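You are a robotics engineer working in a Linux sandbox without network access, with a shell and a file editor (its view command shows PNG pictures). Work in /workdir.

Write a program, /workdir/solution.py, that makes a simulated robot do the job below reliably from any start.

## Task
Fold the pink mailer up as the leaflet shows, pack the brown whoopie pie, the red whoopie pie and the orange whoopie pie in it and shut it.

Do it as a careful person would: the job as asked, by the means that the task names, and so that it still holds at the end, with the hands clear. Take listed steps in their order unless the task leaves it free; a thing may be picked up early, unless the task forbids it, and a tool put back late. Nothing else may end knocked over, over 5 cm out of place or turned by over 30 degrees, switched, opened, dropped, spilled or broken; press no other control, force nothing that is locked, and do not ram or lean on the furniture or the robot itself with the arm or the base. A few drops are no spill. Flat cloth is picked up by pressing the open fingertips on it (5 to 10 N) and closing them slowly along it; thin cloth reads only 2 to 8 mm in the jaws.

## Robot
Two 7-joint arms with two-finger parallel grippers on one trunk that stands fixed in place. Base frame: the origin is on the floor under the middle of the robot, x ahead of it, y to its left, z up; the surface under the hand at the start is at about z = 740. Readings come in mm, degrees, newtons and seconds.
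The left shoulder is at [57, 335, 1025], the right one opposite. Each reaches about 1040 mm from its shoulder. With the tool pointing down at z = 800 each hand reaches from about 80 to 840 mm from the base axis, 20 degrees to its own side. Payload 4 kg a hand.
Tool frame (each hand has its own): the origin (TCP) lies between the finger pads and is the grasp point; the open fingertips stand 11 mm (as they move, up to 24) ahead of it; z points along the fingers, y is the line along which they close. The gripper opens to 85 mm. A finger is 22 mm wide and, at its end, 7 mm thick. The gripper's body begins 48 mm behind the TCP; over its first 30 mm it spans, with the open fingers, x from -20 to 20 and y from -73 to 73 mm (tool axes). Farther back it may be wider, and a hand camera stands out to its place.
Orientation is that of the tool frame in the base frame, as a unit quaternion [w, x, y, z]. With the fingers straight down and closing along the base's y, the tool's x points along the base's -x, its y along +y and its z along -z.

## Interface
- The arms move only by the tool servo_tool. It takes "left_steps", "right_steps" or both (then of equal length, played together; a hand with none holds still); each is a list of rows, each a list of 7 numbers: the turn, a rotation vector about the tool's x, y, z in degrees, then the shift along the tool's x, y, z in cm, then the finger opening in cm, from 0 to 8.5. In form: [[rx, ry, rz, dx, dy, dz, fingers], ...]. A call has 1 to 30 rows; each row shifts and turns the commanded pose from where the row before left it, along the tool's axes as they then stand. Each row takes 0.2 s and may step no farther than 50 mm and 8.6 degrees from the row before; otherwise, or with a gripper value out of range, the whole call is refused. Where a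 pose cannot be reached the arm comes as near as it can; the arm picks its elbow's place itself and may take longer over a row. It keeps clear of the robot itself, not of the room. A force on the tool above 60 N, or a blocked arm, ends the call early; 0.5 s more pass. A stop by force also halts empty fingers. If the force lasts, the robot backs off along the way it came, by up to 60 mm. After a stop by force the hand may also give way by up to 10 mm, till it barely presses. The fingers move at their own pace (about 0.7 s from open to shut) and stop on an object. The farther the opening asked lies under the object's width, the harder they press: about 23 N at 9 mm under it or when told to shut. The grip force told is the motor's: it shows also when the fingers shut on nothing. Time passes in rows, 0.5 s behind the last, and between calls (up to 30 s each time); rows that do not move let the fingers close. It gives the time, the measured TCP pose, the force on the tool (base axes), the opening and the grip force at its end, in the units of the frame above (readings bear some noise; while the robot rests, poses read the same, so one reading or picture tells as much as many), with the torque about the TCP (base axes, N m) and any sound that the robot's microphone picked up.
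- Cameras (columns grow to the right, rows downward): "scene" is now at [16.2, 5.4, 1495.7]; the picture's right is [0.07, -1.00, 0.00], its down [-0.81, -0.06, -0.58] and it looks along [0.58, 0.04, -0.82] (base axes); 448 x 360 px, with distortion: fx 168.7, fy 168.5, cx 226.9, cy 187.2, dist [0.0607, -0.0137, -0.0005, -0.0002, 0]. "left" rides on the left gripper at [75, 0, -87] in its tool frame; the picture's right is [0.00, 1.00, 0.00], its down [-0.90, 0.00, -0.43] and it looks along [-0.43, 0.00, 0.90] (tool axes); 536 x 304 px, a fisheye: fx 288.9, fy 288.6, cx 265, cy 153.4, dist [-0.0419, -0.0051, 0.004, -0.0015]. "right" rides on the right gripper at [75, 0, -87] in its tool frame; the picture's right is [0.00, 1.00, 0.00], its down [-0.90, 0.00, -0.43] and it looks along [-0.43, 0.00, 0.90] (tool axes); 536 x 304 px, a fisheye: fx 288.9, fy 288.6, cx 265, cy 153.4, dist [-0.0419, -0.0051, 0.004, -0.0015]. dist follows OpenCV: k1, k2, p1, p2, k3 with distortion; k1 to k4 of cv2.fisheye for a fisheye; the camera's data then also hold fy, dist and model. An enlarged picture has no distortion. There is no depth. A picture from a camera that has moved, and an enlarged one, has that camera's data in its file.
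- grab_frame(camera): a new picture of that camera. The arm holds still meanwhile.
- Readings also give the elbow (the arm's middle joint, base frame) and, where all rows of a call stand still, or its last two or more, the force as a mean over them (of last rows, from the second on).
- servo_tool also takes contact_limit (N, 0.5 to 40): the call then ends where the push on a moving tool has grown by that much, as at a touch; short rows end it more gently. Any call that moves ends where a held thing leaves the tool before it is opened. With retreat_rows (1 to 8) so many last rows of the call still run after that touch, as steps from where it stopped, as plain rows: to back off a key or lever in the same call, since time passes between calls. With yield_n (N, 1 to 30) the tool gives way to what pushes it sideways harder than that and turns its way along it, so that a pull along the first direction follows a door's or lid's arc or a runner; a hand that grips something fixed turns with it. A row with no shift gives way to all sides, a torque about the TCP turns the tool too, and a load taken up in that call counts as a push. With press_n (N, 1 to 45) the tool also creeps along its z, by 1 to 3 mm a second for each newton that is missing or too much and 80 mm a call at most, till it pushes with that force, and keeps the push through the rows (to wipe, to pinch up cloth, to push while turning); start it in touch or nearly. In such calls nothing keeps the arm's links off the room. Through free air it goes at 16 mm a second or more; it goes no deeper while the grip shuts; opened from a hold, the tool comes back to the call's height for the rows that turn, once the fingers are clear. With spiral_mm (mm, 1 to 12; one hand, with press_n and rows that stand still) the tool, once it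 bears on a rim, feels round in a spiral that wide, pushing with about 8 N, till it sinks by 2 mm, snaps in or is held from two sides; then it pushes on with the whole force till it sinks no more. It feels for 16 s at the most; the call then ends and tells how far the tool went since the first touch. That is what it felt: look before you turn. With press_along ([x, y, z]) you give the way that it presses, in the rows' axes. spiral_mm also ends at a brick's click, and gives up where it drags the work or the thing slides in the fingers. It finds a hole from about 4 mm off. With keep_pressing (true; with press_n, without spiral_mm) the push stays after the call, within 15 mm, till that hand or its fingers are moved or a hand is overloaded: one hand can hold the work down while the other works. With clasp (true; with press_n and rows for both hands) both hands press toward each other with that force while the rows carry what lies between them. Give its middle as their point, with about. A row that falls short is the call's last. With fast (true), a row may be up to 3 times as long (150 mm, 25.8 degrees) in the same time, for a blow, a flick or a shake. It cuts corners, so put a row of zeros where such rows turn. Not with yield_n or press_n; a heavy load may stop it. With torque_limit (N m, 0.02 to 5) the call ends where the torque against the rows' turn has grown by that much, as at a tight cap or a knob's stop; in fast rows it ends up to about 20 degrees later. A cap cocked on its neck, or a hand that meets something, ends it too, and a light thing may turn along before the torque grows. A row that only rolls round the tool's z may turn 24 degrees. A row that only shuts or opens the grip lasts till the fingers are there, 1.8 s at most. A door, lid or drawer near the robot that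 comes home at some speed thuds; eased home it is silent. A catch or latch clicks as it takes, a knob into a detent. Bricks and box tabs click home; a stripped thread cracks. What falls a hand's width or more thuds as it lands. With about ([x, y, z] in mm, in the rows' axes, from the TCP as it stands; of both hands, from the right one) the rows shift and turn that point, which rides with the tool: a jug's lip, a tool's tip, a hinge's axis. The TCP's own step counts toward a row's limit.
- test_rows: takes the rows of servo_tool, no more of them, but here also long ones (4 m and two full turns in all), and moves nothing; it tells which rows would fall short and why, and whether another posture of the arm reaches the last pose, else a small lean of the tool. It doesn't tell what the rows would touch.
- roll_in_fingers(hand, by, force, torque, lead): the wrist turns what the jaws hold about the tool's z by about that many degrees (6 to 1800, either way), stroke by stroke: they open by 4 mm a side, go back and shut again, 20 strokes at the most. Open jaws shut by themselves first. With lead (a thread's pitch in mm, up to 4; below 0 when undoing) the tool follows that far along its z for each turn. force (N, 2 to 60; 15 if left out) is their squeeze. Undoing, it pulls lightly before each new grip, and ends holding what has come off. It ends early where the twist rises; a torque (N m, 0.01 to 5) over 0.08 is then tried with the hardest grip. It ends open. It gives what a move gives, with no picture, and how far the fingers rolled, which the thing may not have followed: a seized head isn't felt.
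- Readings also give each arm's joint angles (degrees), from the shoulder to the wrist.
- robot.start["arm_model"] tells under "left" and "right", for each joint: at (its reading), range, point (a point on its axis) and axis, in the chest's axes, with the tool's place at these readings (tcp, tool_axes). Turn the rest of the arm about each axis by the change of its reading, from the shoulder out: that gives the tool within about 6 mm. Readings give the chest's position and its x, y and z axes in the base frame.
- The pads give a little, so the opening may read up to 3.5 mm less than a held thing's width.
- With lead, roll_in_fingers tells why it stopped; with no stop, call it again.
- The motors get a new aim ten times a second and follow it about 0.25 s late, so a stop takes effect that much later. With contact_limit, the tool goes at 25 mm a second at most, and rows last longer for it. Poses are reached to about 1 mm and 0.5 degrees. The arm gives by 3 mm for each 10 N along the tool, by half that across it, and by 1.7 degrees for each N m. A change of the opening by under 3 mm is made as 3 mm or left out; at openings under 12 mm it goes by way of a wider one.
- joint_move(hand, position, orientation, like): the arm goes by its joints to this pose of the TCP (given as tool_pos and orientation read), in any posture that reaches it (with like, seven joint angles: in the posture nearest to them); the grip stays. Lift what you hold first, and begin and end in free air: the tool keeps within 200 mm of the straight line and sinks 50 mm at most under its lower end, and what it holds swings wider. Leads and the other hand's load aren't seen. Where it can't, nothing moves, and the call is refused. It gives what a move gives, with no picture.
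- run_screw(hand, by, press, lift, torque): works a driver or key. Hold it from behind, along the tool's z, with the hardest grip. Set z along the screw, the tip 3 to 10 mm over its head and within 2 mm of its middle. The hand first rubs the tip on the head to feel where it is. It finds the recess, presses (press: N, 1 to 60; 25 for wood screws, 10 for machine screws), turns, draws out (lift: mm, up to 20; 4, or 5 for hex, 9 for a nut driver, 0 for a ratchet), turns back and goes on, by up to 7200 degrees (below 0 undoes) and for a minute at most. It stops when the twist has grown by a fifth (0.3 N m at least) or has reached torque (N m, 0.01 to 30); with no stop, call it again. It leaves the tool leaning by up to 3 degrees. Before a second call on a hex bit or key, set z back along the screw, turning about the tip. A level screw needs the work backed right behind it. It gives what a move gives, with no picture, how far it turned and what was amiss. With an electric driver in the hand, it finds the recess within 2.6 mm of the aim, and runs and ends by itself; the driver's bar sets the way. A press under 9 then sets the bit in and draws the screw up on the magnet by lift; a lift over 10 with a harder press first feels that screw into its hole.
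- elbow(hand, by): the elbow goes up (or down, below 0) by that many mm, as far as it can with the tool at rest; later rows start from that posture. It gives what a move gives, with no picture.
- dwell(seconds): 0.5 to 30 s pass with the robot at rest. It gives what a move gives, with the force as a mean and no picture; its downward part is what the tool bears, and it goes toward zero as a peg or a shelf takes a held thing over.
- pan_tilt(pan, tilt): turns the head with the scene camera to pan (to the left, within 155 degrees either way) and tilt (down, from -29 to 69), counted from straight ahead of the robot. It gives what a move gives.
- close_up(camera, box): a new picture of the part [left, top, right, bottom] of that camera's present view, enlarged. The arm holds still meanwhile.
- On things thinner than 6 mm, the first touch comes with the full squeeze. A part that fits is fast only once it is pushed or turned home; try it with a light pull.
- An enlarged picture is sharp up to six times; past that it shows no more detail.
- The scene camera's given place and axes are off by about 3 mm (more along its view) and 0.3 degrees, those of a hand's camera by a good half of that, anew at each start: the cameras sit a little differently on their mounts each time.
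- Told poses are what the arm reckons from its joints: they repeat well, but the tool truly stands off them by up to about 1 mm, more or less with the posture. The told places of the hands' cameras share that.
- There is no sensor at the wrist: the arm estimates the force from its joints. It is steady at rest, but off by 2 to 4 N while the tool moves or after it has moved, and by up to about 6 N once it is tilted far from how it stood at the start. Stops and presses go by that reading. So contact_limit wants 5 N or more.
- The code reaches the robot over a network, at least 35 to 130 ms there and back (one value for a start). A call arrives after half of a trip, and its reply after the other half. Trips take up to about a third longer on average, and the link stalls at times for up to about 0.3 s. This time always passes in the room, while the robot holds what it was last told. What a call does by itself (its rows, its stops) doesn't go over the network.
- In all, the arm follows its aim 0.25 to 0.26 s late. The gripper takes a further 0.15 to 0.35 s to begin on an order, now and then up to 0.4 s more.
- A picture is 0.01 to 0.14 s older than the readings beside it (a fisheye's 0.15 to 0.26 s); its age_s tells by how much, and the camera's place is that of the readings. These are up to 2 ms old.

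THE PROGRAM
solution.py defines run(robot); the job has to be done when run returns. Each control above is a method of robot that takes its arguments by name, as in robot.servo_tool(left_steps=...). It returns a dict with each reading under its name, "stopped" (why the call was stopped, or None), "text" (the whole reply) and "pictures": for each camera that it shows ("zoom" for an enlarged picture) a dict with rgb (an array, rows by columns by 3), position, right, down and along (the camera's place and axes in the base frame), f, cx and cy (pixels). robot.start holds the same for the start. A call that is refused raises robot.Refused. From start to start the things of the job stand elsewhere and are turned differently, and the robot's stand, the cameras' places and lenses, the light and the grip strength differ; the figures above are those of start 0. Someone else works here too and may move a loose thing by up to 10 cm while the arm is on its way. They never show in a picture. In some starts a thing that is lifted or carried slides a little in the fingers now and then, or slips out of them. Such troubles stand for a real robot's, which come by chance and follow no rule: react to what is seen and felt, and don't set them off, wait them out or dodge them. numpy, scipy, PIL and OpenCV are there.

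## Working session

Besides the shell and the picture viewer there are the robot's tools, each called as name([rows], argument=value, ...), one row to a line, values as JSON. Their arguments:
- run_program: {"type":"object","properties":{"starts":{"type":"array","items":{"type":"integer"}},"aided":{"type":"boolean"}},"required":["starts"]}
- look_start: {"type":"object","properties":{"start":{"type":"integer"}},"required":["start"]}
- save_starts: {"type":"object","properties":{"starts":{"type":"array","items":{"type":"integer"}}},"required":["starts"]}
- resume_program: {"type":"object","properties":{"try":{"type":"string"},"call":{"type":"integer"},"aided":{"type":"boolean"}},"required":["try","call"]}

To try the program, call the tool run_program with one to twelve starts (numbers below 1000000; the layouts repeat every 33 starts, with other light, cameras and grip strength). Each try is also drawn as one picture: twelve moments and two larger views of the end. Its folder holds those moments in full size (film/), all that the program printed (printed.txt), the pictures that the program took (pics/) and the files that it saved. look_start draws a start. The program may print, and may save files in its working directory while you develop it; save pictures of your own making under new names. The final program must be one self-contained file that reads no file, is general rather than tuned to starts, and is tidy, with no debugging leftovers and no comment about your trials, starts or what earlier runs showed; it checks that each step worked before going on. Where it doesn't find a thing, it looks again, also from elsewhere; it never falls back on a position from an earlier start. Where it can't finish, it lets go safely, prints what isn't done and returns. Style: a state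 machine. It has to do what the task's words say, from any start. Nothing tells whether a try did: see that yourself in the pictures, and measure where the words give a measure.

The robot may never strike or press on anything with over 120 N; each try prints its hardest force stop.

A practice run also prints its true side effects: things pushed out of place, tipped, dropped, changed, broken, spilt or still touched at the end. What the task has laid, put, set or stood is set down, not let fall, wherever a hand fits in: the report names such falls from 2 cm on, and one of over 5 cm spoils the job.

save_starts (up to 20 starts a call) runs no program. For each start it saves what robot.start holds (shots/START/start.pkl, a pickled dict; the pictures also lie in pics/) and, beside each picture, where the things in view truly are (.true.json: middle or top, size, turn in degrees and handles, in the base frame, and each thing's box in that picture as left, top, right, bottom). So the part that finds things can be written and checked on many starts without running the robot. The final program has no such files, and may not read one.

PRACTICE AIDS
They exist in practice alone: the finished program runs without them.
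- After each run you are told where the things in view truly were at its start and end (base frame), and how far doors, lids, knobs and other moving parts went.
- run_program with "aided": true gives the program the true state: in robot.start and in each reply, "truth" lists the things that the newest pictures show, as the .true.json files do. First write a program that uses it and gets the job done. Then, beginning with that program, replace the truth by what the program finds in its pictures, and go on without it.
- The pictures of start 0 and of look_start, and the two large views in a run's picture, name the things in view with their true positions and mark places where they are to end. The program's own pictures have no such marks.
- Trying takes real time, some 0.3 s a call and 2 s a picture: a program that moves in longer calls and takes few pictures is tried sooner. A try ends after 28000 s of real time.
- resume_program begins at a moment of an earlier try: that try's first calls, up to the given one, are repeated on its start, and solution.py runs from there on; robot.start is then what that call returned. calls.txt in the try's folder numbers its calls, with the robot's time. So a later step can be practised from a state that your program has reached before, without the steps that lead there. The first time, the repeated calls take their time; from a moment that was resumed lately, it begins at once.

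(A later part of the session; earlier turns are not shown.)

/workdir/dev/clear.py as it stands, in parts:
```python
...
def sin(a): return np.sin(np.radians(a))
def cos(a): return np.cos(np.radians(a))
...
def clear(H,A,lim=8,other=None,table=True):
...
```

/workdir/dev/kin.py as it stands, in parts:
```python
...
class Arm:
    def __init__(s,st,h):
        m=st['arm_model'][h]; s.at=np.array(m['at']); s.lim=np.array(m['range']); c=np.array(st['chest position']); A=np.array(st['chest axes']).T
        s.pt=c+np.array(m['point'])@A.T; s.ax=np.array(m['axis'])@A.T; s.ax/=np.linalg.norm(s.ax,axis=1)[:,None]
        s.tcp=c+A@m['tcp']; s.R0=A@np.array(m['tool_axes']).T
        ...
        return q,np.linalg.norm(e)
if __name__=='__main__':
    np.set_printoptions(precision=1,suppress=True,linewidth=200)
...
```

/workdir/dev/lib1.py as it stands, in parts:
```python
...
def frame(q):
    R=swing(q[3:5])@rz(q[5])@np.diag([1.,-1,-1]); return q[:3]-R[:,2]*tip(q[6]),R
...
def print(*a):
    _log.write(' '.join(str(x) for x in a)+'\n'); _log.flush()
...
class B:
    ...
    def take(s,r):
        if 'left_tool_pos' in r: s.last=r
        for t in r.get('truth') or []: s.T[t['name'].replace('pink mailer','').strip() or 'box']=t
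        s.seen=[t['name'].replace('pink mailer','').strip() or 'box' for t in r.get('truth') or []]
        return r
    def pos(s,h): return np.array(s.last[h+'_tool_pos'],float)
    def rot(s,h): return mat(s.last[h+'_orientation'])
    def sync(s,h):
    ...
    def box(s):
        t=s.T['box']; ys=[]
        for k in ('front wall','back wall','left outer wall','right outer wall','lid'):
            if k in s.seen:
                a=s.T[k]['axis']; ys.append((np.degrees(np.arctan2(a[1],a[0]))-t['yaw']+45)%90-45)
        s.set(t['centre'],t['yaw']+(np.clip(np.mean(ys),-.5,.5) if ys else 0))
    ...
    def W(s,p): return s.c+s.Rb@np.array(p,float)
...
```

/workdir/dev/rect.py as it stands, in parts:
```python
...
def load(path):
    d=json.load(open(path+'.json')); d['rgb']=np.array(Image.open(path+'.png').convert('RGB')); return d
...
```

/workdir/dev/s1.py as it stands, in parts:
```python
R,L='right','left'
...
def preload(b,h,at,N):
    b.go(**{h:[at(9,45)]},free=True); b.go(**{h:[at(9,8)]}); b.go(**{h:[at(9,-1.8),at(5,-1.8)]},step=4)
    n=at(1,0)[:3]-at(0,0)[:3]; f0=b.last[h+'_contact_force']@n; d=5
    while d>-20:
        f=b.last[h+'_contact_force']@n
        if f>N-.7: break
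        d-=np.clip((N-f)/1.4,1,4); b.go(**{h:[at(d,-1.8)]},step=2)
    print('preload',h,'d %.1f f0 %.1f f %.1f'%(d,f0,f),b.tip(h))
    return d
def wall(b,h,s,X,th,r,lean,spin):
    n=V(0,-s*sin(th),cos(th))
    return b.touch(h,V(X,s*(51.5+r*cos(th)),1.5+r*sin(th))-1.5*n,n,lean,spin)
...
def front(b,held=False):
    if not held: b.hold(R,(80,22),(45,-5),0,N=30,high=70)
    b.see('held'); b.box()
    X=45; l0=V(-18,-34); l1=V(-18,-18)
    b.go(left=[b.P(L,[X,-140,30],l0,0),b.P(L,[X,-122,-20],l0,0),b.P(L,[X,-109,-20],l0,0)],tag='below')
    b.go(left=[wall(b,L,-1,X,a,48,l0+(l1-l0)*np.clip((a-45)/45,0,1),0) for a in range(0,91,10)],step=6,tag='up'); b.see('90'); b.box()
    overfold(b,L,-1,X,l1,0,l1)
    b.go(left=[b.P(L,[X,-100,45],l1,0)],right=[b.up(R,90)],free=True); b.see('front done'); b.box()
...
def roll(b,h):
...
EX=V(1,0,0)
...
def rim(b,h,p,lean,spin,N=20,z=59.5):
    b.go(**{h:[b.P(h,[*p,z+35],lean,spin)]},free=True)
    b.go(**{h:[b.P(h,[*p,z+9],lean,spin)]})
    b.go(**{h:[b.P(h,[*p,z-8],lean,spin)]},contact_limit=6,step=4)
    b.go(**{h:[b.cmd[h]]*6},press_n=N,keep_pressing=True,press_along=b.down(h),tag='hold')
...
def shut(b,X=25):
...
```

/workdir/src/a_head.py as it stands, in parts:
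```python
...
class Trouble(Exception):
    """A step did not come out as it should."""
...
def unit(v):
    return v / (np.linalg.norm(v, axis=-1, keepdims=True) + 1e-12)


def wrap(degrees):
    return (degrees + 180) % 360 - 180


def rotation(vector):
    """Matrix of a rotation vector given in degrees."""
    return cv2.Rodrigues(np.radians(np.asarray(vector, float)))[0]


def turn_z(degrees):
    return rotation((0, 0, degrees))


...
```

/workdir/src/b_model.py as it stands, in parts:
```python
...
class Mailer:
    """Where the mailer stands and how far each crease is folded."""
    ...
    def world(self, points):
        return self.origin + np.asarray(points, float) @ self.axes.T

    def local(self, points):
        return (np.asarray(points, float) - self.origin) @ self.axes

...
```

```bash
cd /workdir; cat > src/e_arms.py <<'EOF'


# ---------------------------------------------------------------------------------------------------
# The arms
#
# A pose is [x, y, z of the fingertips' middle, lean toward x, lean toward y, heading, opening]. The
# lean is the way the hand's body stands off the vertical; the heading is where its camera sits.
# ---------------------------------------------------------------------------------------------------

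LOWEST_HEADING = {LEFT: -215, RIGHT: -145}  # from here the wrist can turn once round
WRIST_LENGTH = 309.5
ARM_LENGTH = 722.0
MOST_ROWS = 30


def tip_offset(opening):
    """How far the fingertips stand ahead of the TCP."""
    return np.sqrt(57.5 ** 2 - (opening / 2 - 5.7) ** 2) - 33.2


def swing(lean):
    return rotation((-lean[1], lean[0], 0))


def tool_frame(pose):
    axes = swing(pose[3:5]) @ turn_z(pose[5]) @ np.diag([1.0, -1.0, -1.0])
    return pose[:3] - axes[:, 2] * tip_offset(pose[6]), axes


def usable_heading(hand, heading):
    return (heading - LOWEST_HEADING[hand]) % 360 + LOWEST_HEADING[hand]


def pose_of(hand, tip, back, camera_side, opening):
    """The pose whose body lies along back from the fingertips, with the tool's x toward camera_side."""
    lean = unit(back[:2]) * np.degrees(np.arctan2(np.hypot(*back[:2]), back[2]))
    side = swing(lean).T @ camera_side
    return vec(*tip, *lean, usable_heading(hand, np.degrees(np.arctan2(side[1], side[0]))), opening)


def raised(pose, height, opening=None):
    return vec(*pose[:2], pose[2] + height, *pose[3:6], pose[6] if opening is None else opening)


class Arms:
    """Moves the hands along ways of poses and keeps the latest readings."""

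    def __init__(self, robot):
        self.robot = robot
        self.reading = robot.start
        self.heard = ""
        chest, axes = vec(*robot.start["chest position"]), np.array(robot.start["chest axes"])
        self.shoulder = {hand: chest + robot.start["arm_model"][hand]["point"][1] @ axes for hand in HANDS}
        self.aim = {}
        for hand in HANDS:
            self.adopt(hand)

    def take(self, reply):
        self.reading = reply
        self.heard += " ".join(line for line in reply["text"].splitlines() if line.startswith("heard"))
        return reply

    def axes(self, hand):
        w, x, y, z = self.reading[hand + "_orientation"]
        return Rotation.from_quat([x, y, z, w]).as_matrix()

    def opening(self, hand):
        return self.reading[hand + "_width"]

    def tip(self, hand):
        return self.reading[hand + "_tool_pos"] + self.axes(hand)[:, 2] * tip_offset(self.opening(hand))

    def force(self, hand):
        return vec(*self.reading[hand + "_contact_force"])

    def adopt(self, hand):
        """Take the measured pose as the one from which the next rows count."""
        last = self.aim.get(hand)
        opening = min(self.opening(hand), 85) if last is None else last[6]
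        axes = self.axes(hand)
        tip = self.reading[hand + "_tool_pos"] + axes[:, 2] * tip_offset(opening)
        pose = pose_of(hand, tip, -axes[:, 2], axes[:, 0], opening)
        if last is not None:
            pose[5] = last[5] + wrap(pose[5] - last[5])
        self.aim[hand] = pose

    def stretch(self, hand, pose):
        """Distance of the wrist from the shoulder."""
        position, axes = tool_frame(pose)
        return np.linalg.norm(position - WRIST_LENGTH * axes[:, 2] - self.shoulder[hand])

    def within_reach(self, hand, pose):
        """The pose, leant toward the shoulder as far as the arm needs."""
        pose = pose.copy()
        while self.stretch(hand, pose) > ARM_LENGTH and np.hypot(*pose[3:5]) < 70:
            pose[3:5] += unit(self.shoulder[hand][:2] - pose[:2])
        return pose

    def subdivide(self, ways, step, turn):
        """The poses of all rows; the hands reach the points of their ways together."""
        poses = {hand: [self.aim[hand]] for hand in ways}
        for k in range(max(len(way) for way in ways.values())):
            legs = {hand: (poses[hand][-1], way[min(k, len(way) - 1)]) for hand, way in ways.items()}
            needs = [1]
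            for start, end in legs.values():
                change = end - start
                needs += [np.linalg.norm(change[:3]) / step, (np.hypot(*change[3:5]) + abs(change[5])) / turn,
                          np.linalg.norm(tool_frame(end)[0] - tool_frame(start)[0]) / 45]
            count = int(np.ceil(max(needs) - 1e-6))
            for hand, (start, end) in legs.items():
                poses[hand] += list(np.linspace(start, end, count + 1)[1:])
        return {hand: way[1:] for hand, way in poses.items()}

    def rows(self, hand, poses):
        rows = []
        position, axes = tool_frame(self.aim[hand])
        for pose in poses:
            next_position, next_axes = tool_frame(pose)
            turn = Rotation.from_matrix(axes.T @ next_axes).as_rotvec(degrees=True)
            rows.append([float(v) for v in (*turn, *(axes.T @ (next_position - position) / 10), pose[6] / 10)])
            position, axes = next_position, next_axes
        return rows

    def move(self, ways, step=45, turn=8, carrying=False, **options):
        """Follow the ways, at most step mm and turn degrees a row. Tells whether the move ended early."""
        poses = self.subdivide(ways, step, turn)
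        while any(poses.values()):
            steps = {hand + "_steps": self.rows(hand, way[:MOST_ROWS]) for hand, way in poses.items()}
            reply = self.take(self.robot.servo_tool(**steps, **options))
            for hand, way in poses.items():
                self.aim[hand] = way[:MOST_ROWS][-1]
            short = "out of reach" in reply["text"]
            if short or reply["stopped"] or "press_n" in options:
                for hand in poses:
                    self.adopt(hand)
            if short:
                raise Trouble("a pose is out of reach")
            done = MOST_ROWS
            if reply["stopped"]:
                let_slip = "left the tool" in reply["text"]
                if carrying if let_slip else "contact_limit" in options:
                    return True
                if not let_slip:
                    raise Trouble("a hand met something: " + reply["stopped"])
                done = int(reply["text"].partition("stopped in row ")[2].split()[0].strip(":"))
            poses = {hand: way[done:] for hand, way in poses.items()}
            if reply["stopped"] and any(poses.values()):
                poses = self.subdivide(poses, step, turn)
        return False

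    def travel(self, ways, **options):
        """A move that ends in free air, where the measured pose is the commanded one."""
        ended_early = self.move(ways, **options)
        for hand in ways:
            self.adopt(hand)
        return ended_early

    def touch(self, hand, pose):
        """Go slowly toward the pose till the hand meets something. Returns the fingertips' place, or None."""
        return self.tip(hand) if self.move({hand: [pose]}, step=4, contact_limit=6) else None

    def press_down(self, hand, force):
        """Bear down, and keep doing so till the hand is moved again."""
        down = [float(v) for v in self.axes(hand).T @ -EZ]
        self.move({hand: [self.aim[hand]] * 6}, press_n=force, keep_pressing=True, press_along=down)

    def wait(self, seconds):
        self.take(self.robot.dwell(seconds=seconds))

    def change_posture(self, hand, pose, like):
        position, axes = tool_frame(pose)
        x, y, z, w = Rotation.from_matrix(axes).as_quat()
        self.take(self.robot.joint_move(hand=hand, position=[float(v) for v in position],
                                        orientation=[float(v) for v in (w, x, y, z)], like=like))
        self.aim[hand][5] = pose[5]
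        self.adopt(hand)
EOF
cat > src/g_work.py <<'EOF'


# ---------------------------------------------------------------------------------------------------
# The motions on the mailer
#
# A crease springs back by about two fifths, so each one is folded well past its angle and held there.
# ---------------------------------------------------------------------------------------------------

WALL_Y = 51.5
RIM = 59.5
LID_LENGTH = 99.3
LID_HINGE = vec(0, 51, 59.7)


def slope(elevation):
    """Along a panel that points to the front and up by this angle, and its normal into the box."""
    return vec(0, -cos(elevation), sin(elevation)), vec(0, -sin(elevation), -cos(elevation))


class Work:
    """The hands' ways in the mailer's frame. A spin of 0 has the hand's camera toward the mailer's
    front, 90 toward the other hand and 180 toward the lid."""

    def __init__(self, robot):
        self.arms = Arms(robot)
        self.mailer = None

    def pose(self, hand, point, lean=(0, 0), spin=0, opening=0):
        heading = usable_heading(hand, self.mailer.yaw - 90 - SIDE[hand] * spin)
        return vec(*self.mailer.world(point), *self.mailer.axes[:2, :2] @ lean, heading, opening)

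    def aimed(self, hand, point, back, camera_side, opening=0):
        axes = self.mailer.axes
        return pose_of(hand, self.mailer.world(point), axes @ back, axes @ camera_side, opening)

    def finger_depth(self, hand, normal, lean, spin):
        """How far the shut fingers stand out from the middle of their tips along a direction."""
        axes = tool_frame(self.pose(hand, (0, 0, 0), lean, spin))[1]
        x, y, z = axes.T @ self.mailer.axes @ normal
        return max(11 * abs(x) + 6.5 * abs(y), 7.5 * abs(x) + 13 * abs(y) - 5 * z)

    def pushing(self, hand, point, normal, lean, spin):
        """The pose in which the shut fingers push along normal on the card whose middle plane holds point."""
        depth = HALF_CARD + self.finger_depth(hand, normal, lean, spin)
        return self.pose(hand, point - depth * normal, lean, spin)

    def tip(self, hand):
        return self.mailer.local(self.arms.tip(hand))

    def lifted(self, hand, height, opening=None):
        return raised(self.arms.aim[hand], height, opening)

    def hold(self, hand, point, lean, spin, force, hover):
        """Hold the mailer on the table by pressing on a point of it."""
        def above(height):
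            return self.pose(hand, vec(*point) + height * EZ, lean, spin)

        self.arms.travel({hand: [above(hover)]})
        self.arms.move({hand: [above(13)]})
        if self.arms.touch(hand, above(-8)) is None:
            raise Trouble("the mailer is not under the holding hand")
        self.arms.press_down(hand, force)

    # Front and back wall; sense is -1 for the front and 1 for the back.

    def on_wall(self, hand, sense, x, angle, lean, spin):
        normal = vec(0, -sense * sin(angle), cos(angle))
        point = vec(x, sense * (WALL_Y + 47 * cos(angle)), HALF_CARD + 47 * sin(angle))
        return self.pushing(hand, point, normal, lean, spin)

    def crease_wall(self, hand, sense, x, lean, spin, last_lean, goal):
        """Push the upright wall over to the goal, making up for the arm's give, and let it come back."""
        self.arms.move({hand: [self.on_wall(hand, sense, x, a, lean, spin) for a in np.linspace(100, goal, 6)]},
                       step=10)
        depth = HALF_CARD + self.finger_depth(hand, vec(0, -sense * sin(goal), cos(goal)), lean, spin)
        asked = goal
        for _ in range(6):
            _, y, z = self.tip(hand) * (1, sense, 1) - (0, WALL_Y, HALF_CARD)
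            reached = np.degrees(np.arctan2(z, y) + np.arcsin(depth / np.hypot(y, z)))
            if reached > goal - 1 or np.linalg.norm(self.arms.force(hand)) > 36:
                break
            asked += min(6, 1.4 * (goal - reached))
            self.arms.move({hand: [self.on_wall(hand, sense, x, asked, lean, spin)]}, step=3)
        self.arms.wait(8)
        way = zip(np.linspace(goal, 65, 6), np.linspace(lean, last_lean, 6))
        self.arms.move({hand: [self.on_wall(hand, sense, x, a, leaning, spin) for a, leaning in way]}, step=15)

    FRONT_LEAN = (-20, -52)
    SIDEWAYS = (78, 0)

    def get_under_lid(self, rock):
        """Rock the blank over the table's edge, so that the right fingers can slip under its far end."""
        def left(height):
            return self.pose(LEFT, (-30, -95, height), self.FRONT_LEAN, 90)

        def right(*point):
            return self.pose(RIGHT, point, self.SIDEWAYS, 180)

        self.arms.travel({LEFT: [left(70)], RIGHT: [right(150, 230, 110)]})
        self.arms.move({LEFT: [left(14)], RIGHT: [right(115, 222, 48)]})
        if rock:
            self.arms.move({LEFT: [left(-12)]}, step=3)
        self.arms.move({RIGHT: [right(64, 222, 48)]}, step=15)
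        self.arms.move({LEFT: [left(15)]}, step=4)
        self.hold(LEFT, (0, -18, 3), self.FRONT_LEAN, 90, force=30, hover=37)

    def fold_back_wall(self, goal):
        def behind(angle, radius, x, lean):
            point = (x, WALL_Y + radius * cos(angle) + 12 * sin(angle), 1.5 + radius * sin(angle) - 12 * cos(angle))
            return self.pose(RIGHT, point, lean, 180)

        way = ((25, 177, 64, self.SIDEWAYS), (40, 177, 64, self.SIDEWAYS), (55, 177, 64, (70, 5)),
               (70, 170, 60, (60, 10)), (85, 165, 55, (50, 20)), (92, 120, 35, (30, 25)))
        self.arms.move({RIGHT: [behind(*at) for at in way] + [self.on_wall(RIGHT, 1, 0, 90, (0, 28), 180)]}, step=15)
        self.crease_wall(RIGHT, 1, 0, (0, 20), 180, (15, 35), goal)
        self.arms.travel({LEFT: [self.lifted(LEFT, 40)], RIGHT: [self.pose(RIGHT, (0, 105, 45), (15, 35), 180)]})
        self.arms.travel({LEFT: [self.pose(LEFT, (-60, -130, 90), (-18, -34))],
                          RIGHT: [self.pose(RIGHT, (200, 110, 120), (30, 10), 180),
                                  self.pose(RIGHT, (200, 15, 120), (45, -5))]})

    def fold_front_wall(self, goal):
        """Lift the wall from below, where it overhangs the table."""
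        low, high = vec(-18, -34), vec(-18, -18)
        self.arms.move({LEFT: [self.pose(LEFT, (45, y, z), low) for y, z in ((-145, 30), (-122, -20), (-109, -20))]})
        way = [self.on_wall(LEFT, -1, 45, a, low + (high - low) * max(0, a / 45 - 1), 0) for a in range(0, 91, 10)]
        self.arms.move({LEFT: way}, step=6)
        self.crease_wall(LEFT, -1, 45, high, 0, high, goal)
        self.arms.travel({LEFT: [self.pose(LEFT, (45, -110, 45), high)], RIGHT: [self.lifted(RIGHT, 90)]})
        self.arms.travel({LEFT: [self.pose(LEFT, (-60, -130, 100), high)],
                          RIGHT: [self.pose(RIGHT, (220, 0, 130), (30, 0))]})

    def push_back(self, distance):
        """Push the mailer away from the robot with open fingers on its front wall."""
        def at(y, z):
            return self.arms.within_reach(LEFT, self.pose(LEFT, (0, y, z), (0, 0), 0, 85))

        self.arms.travel({LEFT: [at(-95, 80)]})
        self.arms.move({LEFT: [at(-82, 17)]})
        self.arms.move({LEFT: [at(distance - 66, 17)]}, step=8)
        away = self.pose(LEFT, (-130, distance - 100, 130), (-30, -15))
        self.arms.travel({LEFT: [at(distance - 92, 17), at(distance - 100, 80), away]})

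    def push_left(self, distance):
        """Push the box to the left with open fingers on its right wall."""
        def at(x, z):
            return self.pose(RIGHT, (x, 8, z), (12, 0), 90, 60)

        self.arms.travel({RIGHT: [at(140, 90)]})
        self.arms.move({RIGHT: [at(130, 22)]})
        self.arms.move({RIGHT: [at(116 - distance, 22)]}, step=8)
        self.arms.travel({RIGHT: [at(140 - distance, 22), self.pose(RIGHT, (220 - distance, 0, 130), (30, 0), 90)]})

    # Ears and side walls: the hand of that side works while the other one holds the floor down.

    def beside(self, hand):
        return self.pose(hand, (SIDE[hand] * 210, 0, 125), (SIDE[hand] * 45, 0), 90)

    def brace(self, hand):
        side = SIDE[hand]
        self.arms.travel({hand: [self.lifted(hand, max(0, 115 - self.tip(hand)[2]))],
                          OTHER[hand]: [self.lifted(OTHER[hand], max(0, 115 - self.tip(OTHER[hand])[2]))]})
        self.arms.travel({OTHER[hand]: [self.beside(OTHER[hand])]})
        self.hold(hand, (side * 28, 7, 3), (side * 11, -11), -40, force=25, hover=110)

    def fold_ear(self, hand, sense, goal):
        side = SIDE[hand]
        lean = (side * 50, -8 if sense > 0 else 0)

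        def free(x, y, z):
            return self.pose(hand, (side * x, sense * y, z), lean, 90)

        def on_ear(angle):
            radius = np.interp(angle, (100, 140), (32, 39))
            point = vec(side * (100 + radius * cos(angle)), sense * (WALL_Y - radius * sin(angle)), 17)
            return self.pushing(hand, point, vec(-side * sin(angle), -sense * cos(angle), 0), lean, 90)

        self.arms.travel({hand: [free(205, 100, 70), free(180, 125, 35), free(135, 122, 17)]})
        angles = (*range(-15, 121, 15), goal - 20, goal - 10, goal)
        self.arms.move({hand: [free(128, 95, 17)] + [on_ear(a) for a in angles]}, step=8)
        self.arms.wait(6)
        self.arms.move({hand: [on_ear(a) for a in (120, 95, 70)] + [free(150, 20, 25), free(190, 20, 70)]}, step=15)

    SIDE_LENGTH = 121.4  # from the floor's crease to the free edge of the inner wall

    def on_side(self, hand, angle, radius, lean=0, lower=0.0):
        side = SIDE[hand]
        point = (side * (103.3 + radius * cos(angle) + 1.5 * sin(angle) + 11 * cos(lean)),
                 np.interp(angle, (20, 50), (28, 0)), radius * sin(angle) - 11 * sin(lean) - lower)
        return self.pose(hand, point, (side * lean, 0), 90)

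    def pick_up_side(self, hand, preload):
        """Raise the flat side by rubbing a finger up its free edge, then slide the finger under it."""
        length = self.SIDE_LENGTH
        self.arms.travel({hand: [self.on_side(hand, 12, length + 14)]})
        table = self.arms.touch(hand, self.on_side(hand, 0, length + 14, lower=3))
        lower = 0.1 if table is None else float(np.clip(self.mailer.z - table[2], -1.5, 1.5)) + 0.1
        self.arms.travel({hand: [self.on_side(hand, 5, length + 12)]}, step=6)

        def at(angle, radius, lean=0):
            return self.on_side(hand, angle, radius, lean, lower)

        for first in (True, False):
            self.arms.move({hand: [at(3, length + 8)]})
            self.arms.move({hand: [at(0, length + 5)]}, step=3)
            self.arms.move({hand: [at(0, length - preload)]}, step=2)
            if first:  # a short stroke leaves the edge a little off the table
                self.arms.move({hand: [at(7, length - preload), at(7, length + 12)]}, step=3)
        self.arms.move({hand: [at(4, 116), at(9, 116, 20), at(15, 114, 38), at(22, 106, 45)]}, step=3, turn=4)

    def stand_up_side(self, hand):
        """Stand the outer wall up and bend the inner wall in over the box, then let both spring back."""
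        side = SIDE[hand]

        def over(angle):
            point = vec(side * (103.3 - 38 * sin(angle)), 0, RIM + 38 * cos(angle) + 4 * sin(angle))
            normal = vec(-side * cos(angle), 0, -sin(angle))
            return self.pushing(hand, point, normal, (side * np.interp(angle, (0, 60), (45, 25)), 0), 90)

        way = ((30, 95), (40, 85), (55, 66), (70, 52), (80, 48), (90, 48))
        self.arms.move({hand: [self.on_side(hand, angle, radius, 45) for angle, radius in way]}, step=6)
        self.arms.wait(5)
        self.arms.move({hand: [over(a) for a in (0, 15, 30, 45, 55, 65, 75, 85)]}, step=6)
        self.arms.wait(6)
        away = self.pose(hand, (side * 215, 0, 80), (side * 45, 0), 90)
        self.arms.move({hand: [over(a) for a in (70, 50, 30, 10)] + [away]}, step=15)

    def jaws_on_side(self, hand, x, z, lean, opening):
        """The outer finger's pad is at (x, z), the other finger nearer the box's middle."""
        side = SIDE[hand]
        point = (side * (x - opening / 2 * cos(lean)), 3, z + opening / 2 * sin(lean))
        return self.pose(hand, point, (side * lean, -12 * (1 - lean / 50)), 0, opening)

    def roll_side(self, hand):
        """Take the side between open jaws and roll the inner wall down into the box."""
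        def jaws(*way):
            return {hand: [self.jaws_on_side(hand, *at) for at in way]}

        self.arms.travel(jaws((225, 55, 50, 0), (225, 50, 50, 48)))
        self.arms.move(jaws((200, 36, 50, 48), (160, 38, 50, 48)), step=10)
        self.arms.move(jaws((130, 46, 50, 48), (104.8, 47, 50, 48)), step=5)
        self.arms.move(jaws((104.8, 46, 22, 45), (104.8, 46, 0, 42)), turn=4)
        self.arms.move(jaws((104.8, 33, 0, 39), (104.8, 22, 0, 33)), step=3)

    def lock_side(self, hand):
        """Pinch the double wall shut, then press its top till the tab goes into its slot."""
        def at(x, z, opening):
            return self.pose(hand, (SIDE[hand] * x, 3, z), (0, -12), 0, opening)

        self.arms.move({hand: [self.jaws_on_side(hand, 104.8, 20, 0, w) for w in (29, 25, 21, 17, 17)]})
        self.arms.move({hand: [self.jaws_on_side(hand, 104.8, 20, 0, w) for w in (13, 13, 10, 10)] + [at(100, 20, 0)] * 4})
        self.arms.wait(2)
        self.arms.move({hand: [self.lifted(hand, 0, 22)] * 2})
        self.arms.travel({hand: [at(100, 85, 22), at(98, 85, 0), at(98, 85, 0)]})
        self.arms.move({hand: [at(98, 70, 0)]})
        self.arms.move({hand: [at(98, 57, 0)]}, step=3)
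        self.arms.travel({hand: [at(98, 100, 0)]})

    # The lid; its elevation is 0 when it is shut.

    def hold_rim(self, hand):
        side = SIDE[hand]
        self.hold(hand, (side * 56, -WALL_Y, RIM + 4), (side * 25, -3), 0, force=20, hover=40)

    def fold_wing(self, hand, elevation, pinch):
        """Sweep the wing round with one finger, then pinch it toward the lid."""
        side = SIDE[hand]
        along, inward = slope(elevation)
        back, camera_side = side * EX * sin(60) + along * cos(60), along * sin(60) - side * EX * cos(60)

        def at(x, depth, opening):
            point = LID_HINGE + side * x * EX + 50 * along + (depth - 0.5 - opening / 2) * inward - 11 * camera_side
            return self.aimed(hand, point, back, camera_side, opening)

        def on_wing(angle):
            radius = np.interp(angle, (0, 60), (34, 42))
            return at(92 + radius * cos(angle) + 1.5 * sin(angle), radius * sin(angle) - 1.5 * cos(angle) - 6.5,
                      np.interp(angle, (50, 90), (0, 44)))

        self.arms.travel({hand: [raised(at(190, -35, 0), 30)]})
        self.arms.move({hand: [at(128, -30, 0)]}, step=20)
        self.arms.move({hand: [on_wing(a) for a in (0, 15, 30, 45)]}, step=6)
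        self.arms.move({hand: [on_wing(a) for a in range(55, 91, 7)] + [at(76, 35, 40), at(56, 28, 32)]}, step=4)
        self.arms.move({hand: [at(56, w - 1.5, w) for w in (27, 22, pinch, pinch, pinch, pinch)]})
        self.arms.wait(7)
        self.arms.move({hand: [at(56, 30, 36), at(80, 35, 44), at(135, 35, 44)]}, step=8)
        self.arms.travel({hand: [raised(at(190, 20, 0), 30)]})

    def bend_flap(self, elevation, fold, goal):
        """Pinch the tuck flap and turn it about its crease."""
        def at(lid, flap, opening, reach=12):
            along = slope(lid - flap)[0]
            point = LID_HINGE + 30 * EX + LID_LENGTH * slope(lid)[0] + reach * along
            return self.aimed(RIGHT, point, along, -EX, opening)

        start = max(fold, 23)
        self.arms.travel({RIGHT: [raised(self.arms.aim[RIGHT], 90), at(elevation, start, 70, 80)]})
        self.arms.move({RIGHT: [at(elevation, start, 70)]}, step=15)
        self.arms.move({RIGHT: [at(elevation, start, 0)] * 5})
        held = self.arms.opening(RIGHT)
        self.arms.move({RIGHT: [at(*state, 0) for state in np.linspace((elevation, start), (143, goal), 9)]}, turn=5)
        self.arms.wait(7)
        self.arms.move({RIGHT: [at(*state, 0) for state in np.linspace((143, goal), (111, 70), 5)]}, turn=5)
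        self.arms.move({RIGHT: [at(111, 70, 40)] * 3})
        self.arms.travel({RIGHT: [at(111, 70, 40, 80)]}, step=15)
        return held

    def lower_lid(self, elevation):
        """Crease the lid's hinge by pushing the lid nearly shut, with the left fingers as a stop in front."""
        def on_lid(angle, gap=0):
            along, inward = slope(angle)
            point = LID_HINGE + np.interp(angle, (9, 45, 110), (64, 72, 84)) * along - gap * inward
            return self.pushing(RIGHT, point, inward, (0, 0), 180)

        def stop(y, z):
            return self.pose(LEFT, (0, y, z), (-8, -42), 0, 85)

        self.arms.travel({RIGHT: [self.pose(RIGHT, (40, 110, 225), (0, 0), 180), raised(on_lid(elevation, 25), 50)],
                          LEFT: [self.lifted(LEFT, 30), stop(-115, 70)]})
        self.arms.move({RIGHT: [on_lid(elevation, 20)], LEFT: [stop(-78, 33)]})
        self.arms.move({LEFT: [stop(-61.5, 33)]}, step=4)
        self.arms.move({RIGHT: [on_lid(a) for a in np.linspace(elevation, 38, 6)]}, step=8)
        self.arms.travel({LEFT: [stop(-115, 35)]}, step=15)
        self.arms.move({RIGHT: [on_lid(a) for a in (22, 7)]}, step=6)
        self.arms.wait(7)
        self.arms.move({RIGHT: [on_lid(a) for a in (20, 35, 50, 58)]}, step=10)
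        self.arms.travel({RIGHT: [self.lifted(RIGHT, 30), self.pose(RIGHT, (0, 110, 160), (0, 12), 180, 85)],
                          LEFT: [self.pose(LEFT, (-150, -130, 130), (-25, -20))]})

    def tuck_flap(self, elevation, fold, extra):
        """Draw the flap back and down behind the front wall, with the right fingers as a stop behind."""
        def on_flap(lid, flap, gap=0):
            along, inward = slope(lid - flap)
            lean = np.interp(lid - flap, (-80, 0), (35, 12))
            point = LID_HINGE + LID_LENGTH * slope(lid)[0] + 26 * along - (HALF_CARD + gap) * inward
            return self.arms.within_reach(LEFT, self.pose(LEFT, point - 11 * vec(0, cos(lean), sin(lean)), (0, -lean)))

        def stop(y, z):
            return self.pose(RIGHT, (0, y, z), (0, 12), 180, 85)

        self.arms.travel({LEFT: [self.pose(LEFT, (0, -130, 175), (0, -20)), on_flap(elevation + 16, fold)],
                          RIGHT: [stop(100, 150)]})
        self.arms.move({RIGHT: [stop(76, 50)]})
        self.arms.move({RIGHT: [stop(63.5, 50)]}, step=4)
        way = ((elevation + 5, fold), (39, fold), (38, 80), (37, 98), (36, 106 + extra), (34, 116 + extra),
               (27, 116 + extra), (21, 112 + extra))
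        self.arms.move({LEFT: [on_flap(*state) for state in way]}, step=4)
        self.arms.move({LEFT: [on_flap(21, 104, 3), on_flap(21, 104, 25)]}, step=4)
        self.arms.travel({LEFT: [self.pose(LEFT, (-150, -130, 130), (-25, -20))],
                          RIGHT: [stop(85, 50), stop(100, 130)]})

    def press_lid(self, elevation):
        def on_lid(angle, gap=0):
            along, inward = slope(angle)
            return self.pushing(RIGHT, LID_HINGE + 80 * along - gap * inward, inward, (8, 0), 180)

        self.arms.travel({RIGHT: [self.lifted(RIGHT, 20, 0), on_lid(elevation + 8, 25)]})
        self.arms.move({RIGHT: [on_lid(a) for a in np.linspace(elevation + 5, -3.5, 4)]}, step=4)
        self.arms.wait(8)
        self.arms.travel({RIGHT: [self.lifted(RIGHT, 20)]}, step=4)
        self.arms.travel({RIGHT: [self.lifted(RIGHT, 60), self.pose(RIGHT, (220, 0, 150), (20, 0), 90)]})
EOF
cat > dev/fake.py <<'EOF'
from vis import *
import clear
class Fake:
    class Refused(Exception): pass
    def __init__(s):
        s.start=pickle.load(open('/workdir/shots/17/start.pkl','rb')); s.r=dict(s.start); s.log=[]; s.tag=''; s.t=0; s.calls=0
        s.p={h:np.array(s.r[h+'_tool_pos']) for h in HANDS}; s.R={h:Rotation.from_quat(np.roll(s.r[h+'_orientation'],-1)).as_matrix() for h in HANDS}; s.w={h:85 for h in HANDS}
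    def reply(s,stopped=None):
        r=dict(s.r,text='',stopped=stopped); s.calls+=1
        for h in HANDS: r[h+'_tool_pos']=s.p[h].copy(); r[h+'_orientation']=np.roll(Rotation.from_matrix(s.R[h]).as_quat(),1); r[h+'_width']=s.w[h]
        return r
    def servo_tool(s,**k):
        hs=[h for h in HANDS if h+'_steps' in k]; n=len(k[hs[0]+'_steps']); assert n<=30
        if 'contact_limit' in k: n=max(1,n-2)
        for i in range(n):
            for h in hs:
                row=np.array(k[h+'_steps'][i]); assert np.linalg.norm(row[:3])<8.6 and np.linalg.norm(row[3:6])<5 and 0<=row[6]<=8.5,row
                s.p[h]=s.p[h]+s.R[h]@row[3:6]*10; s.R[h]=s.R[h]@rotation(row[:3]); s.w[h]=row[6]*10
            s.log.append((s.tag,{h:(s.p[h],s.R[h],s.w[h]) for h in HANDS})); s.t+=.2
        s.t+=.6
        return s.reply('touch' if 'contact_limit' in k else None)
    def dwell(s,seconds): s.t+=seconds; return s.reply()
def body(p,R,w,k=3): return np.concatenate([v[::k] for v in clear.hand(int(round(w/4)*4)).values()])@R.T+p
def script(W,f,x0,y0,x1,y1):
    def T(t): f.tag=t
    W.mailer=Mailer(x0,y0,-90,740); T('park')
    W.arms.travel({h:[W.pose(h,(SIDE[h]*150,0,150),(SIDE[h]*15,0),90)] for h in HANDS}); f.log=[]
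    T('under'); W.get_under_lid(True); T('back'); W.fold_back_wall(156)
    T('front'); W.hold(RIGHT,(80,22,3),(45,-5),0,30,67); W.fold_front_wall(156)
    T('shove'); W.push_back(x1-x0); W.mailer=Mailer(x1,y0,-90,740)
    for h in (RIGHT,LEFT):
        T('brace '+OTHER[h]); W.brace(OTHER[h]); T('ears '+h); W.fold_ear(h,-1,155); W.fold_ear(h,1,155)
    for h in (LEFT,RIGHT):
        if h==RIGHT: T('brace '+OTHER[h]); W.brace(OTHER[h])
        T('lift '+h); W.pick_up_side(h,5); W.stand_up_side(h); T('roll '+h); W.roll_side(h); W.lock_side(h)
    T('left'); W.arms.travel({LEFT:[W.lifted(LEFT,120),W.pose(LEFT,(-300,-50,150),(-10,-10))]}); W.push_left(y1-y0); W.mailer=Mailer(x1,y1,-90,740)
    for h in (LEFT,RIGHT):
        T('rim '+OTHER[h]); W.arms.travel({h:[W.lifted(h,30),W.beside(h)]}); W.hold_rim(OTHER[h]); T('wing '+h); W.fold_wing(h,110,18)
    T('flap'); W.bend_flap(111,0,118); T('lower'); W.lower_lid(108); T('tuck'); W.tuck_flap(44,61,0); T('press'); W.press_lid(19)
if __name__=='__main__':
    from scipy.spatial import cKDTree
    a=[float(v) for v in sys.argv[1:]]; f=Fake(); W=Work(f); script(W,f,*a); print('time',f.t,'calls',f.calls)
    tags=list(dict.fromkeys(t for t,_ in f.log))
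    for t in tags:
        L=[s for u,s in f.log if u==t]; out=''
        for h in HANDS:
            d=[np.linalg.norm(s[h][0]-309.5*s[h][1][:,2]-W.arms.shoulder[h]) for s in L]; out+=' %s %3.0f..%3.0f%s'%(h[0],min(d),max(d),'!' if max(d)>730 or min(d)<250 else ' ')
        hd=min(cKDTree(body(*s[LEFT],6)).query(body(*s[RIGHT],6),distance_upper_bound=200)[0].min() for s in L[::2])
        print('%-12s'%t,out,'hands %.0f'%hd)
EOF
python3 dev/fake.py 392 -180 505 -180;  python3 dev/fake.py 392 -290 505 -160
```

```text
time 527.5999999999906 calls 189
under         l 363..461  r 402..658  hands 182
back          l 364..430  r 433..633  hands 18
front         l 364..511  r 367..428  hands 37
shove         l 366..643  r 428..428  hands 143
brace left    l 366..596  r 403..539  hands 44
ears right    l 578..578  r 405..602  hands 74
brace right   l 459..596  r 398..517  hands 186
ears left     l 334..547  r 398..398  hands 74
lift left     l 443..558  r 398..398  hands 62
roll left     l 452..582  r 398..398  hands 30
lift right    l 578..578  r 459..556  hands 60
roll right    l 578..578  r 390..556  hands 30
left          l 419..598  r 410..521  hands 38
rim right     l 434..459  r 389..521  hands inf
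wing left     l 494..607  r 389..389  hands 130
rim left      l 497..552  r 396..539  hands inf
wing right    l 501..501  r 576..687  hands 130
flap          l 501..501  r 290..649  hands 2
lower         l 333..507  r 308..670  hands 49
tuck          l 333..645  r 603..667  hands 59
press         l 333..333  r 444..664  hands 133
time 530.7999999999912 calls 189
under         l 469..537  r 442..718  hands 182
back          l 473..537  r 463..671  hands 18
front         l 473..612  r 427..496  hands 37
shove         l 441..721  r 496..496  hands 144
brace left    l 441..678  r 401..605  hands 44
ears right    l 663..663  r 477..660  hands 74
brace right   l 488..679  r 395..586  hands 186
ears left     l 376..582  r 395..395  hands 74
lift left     l 477..621  r 395..395  hands 62
roll left     l 474..667  r 395..395  hands 30
lift right    l 663..663  r 484..620  hands 60
roll right    l 663..663  r 388..626  hands 30
left          l 472..680  r 410..513  hands 38
rim right     l 450..485  r 388..513  hands inf
wing left     l 492..604  r 388..388  hands 130
rim left      l 488..552  r 395..528  hands inf
wing right    l 489..489  r 566..677  hands 130
flap          l 489..489  r 299..639  hands 2
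lower         l 319..495  r 316..675  hands 49
tuck          l 319..629  r 608..672  hands 59
press         l 319..319  r 449..669  hands 133
```

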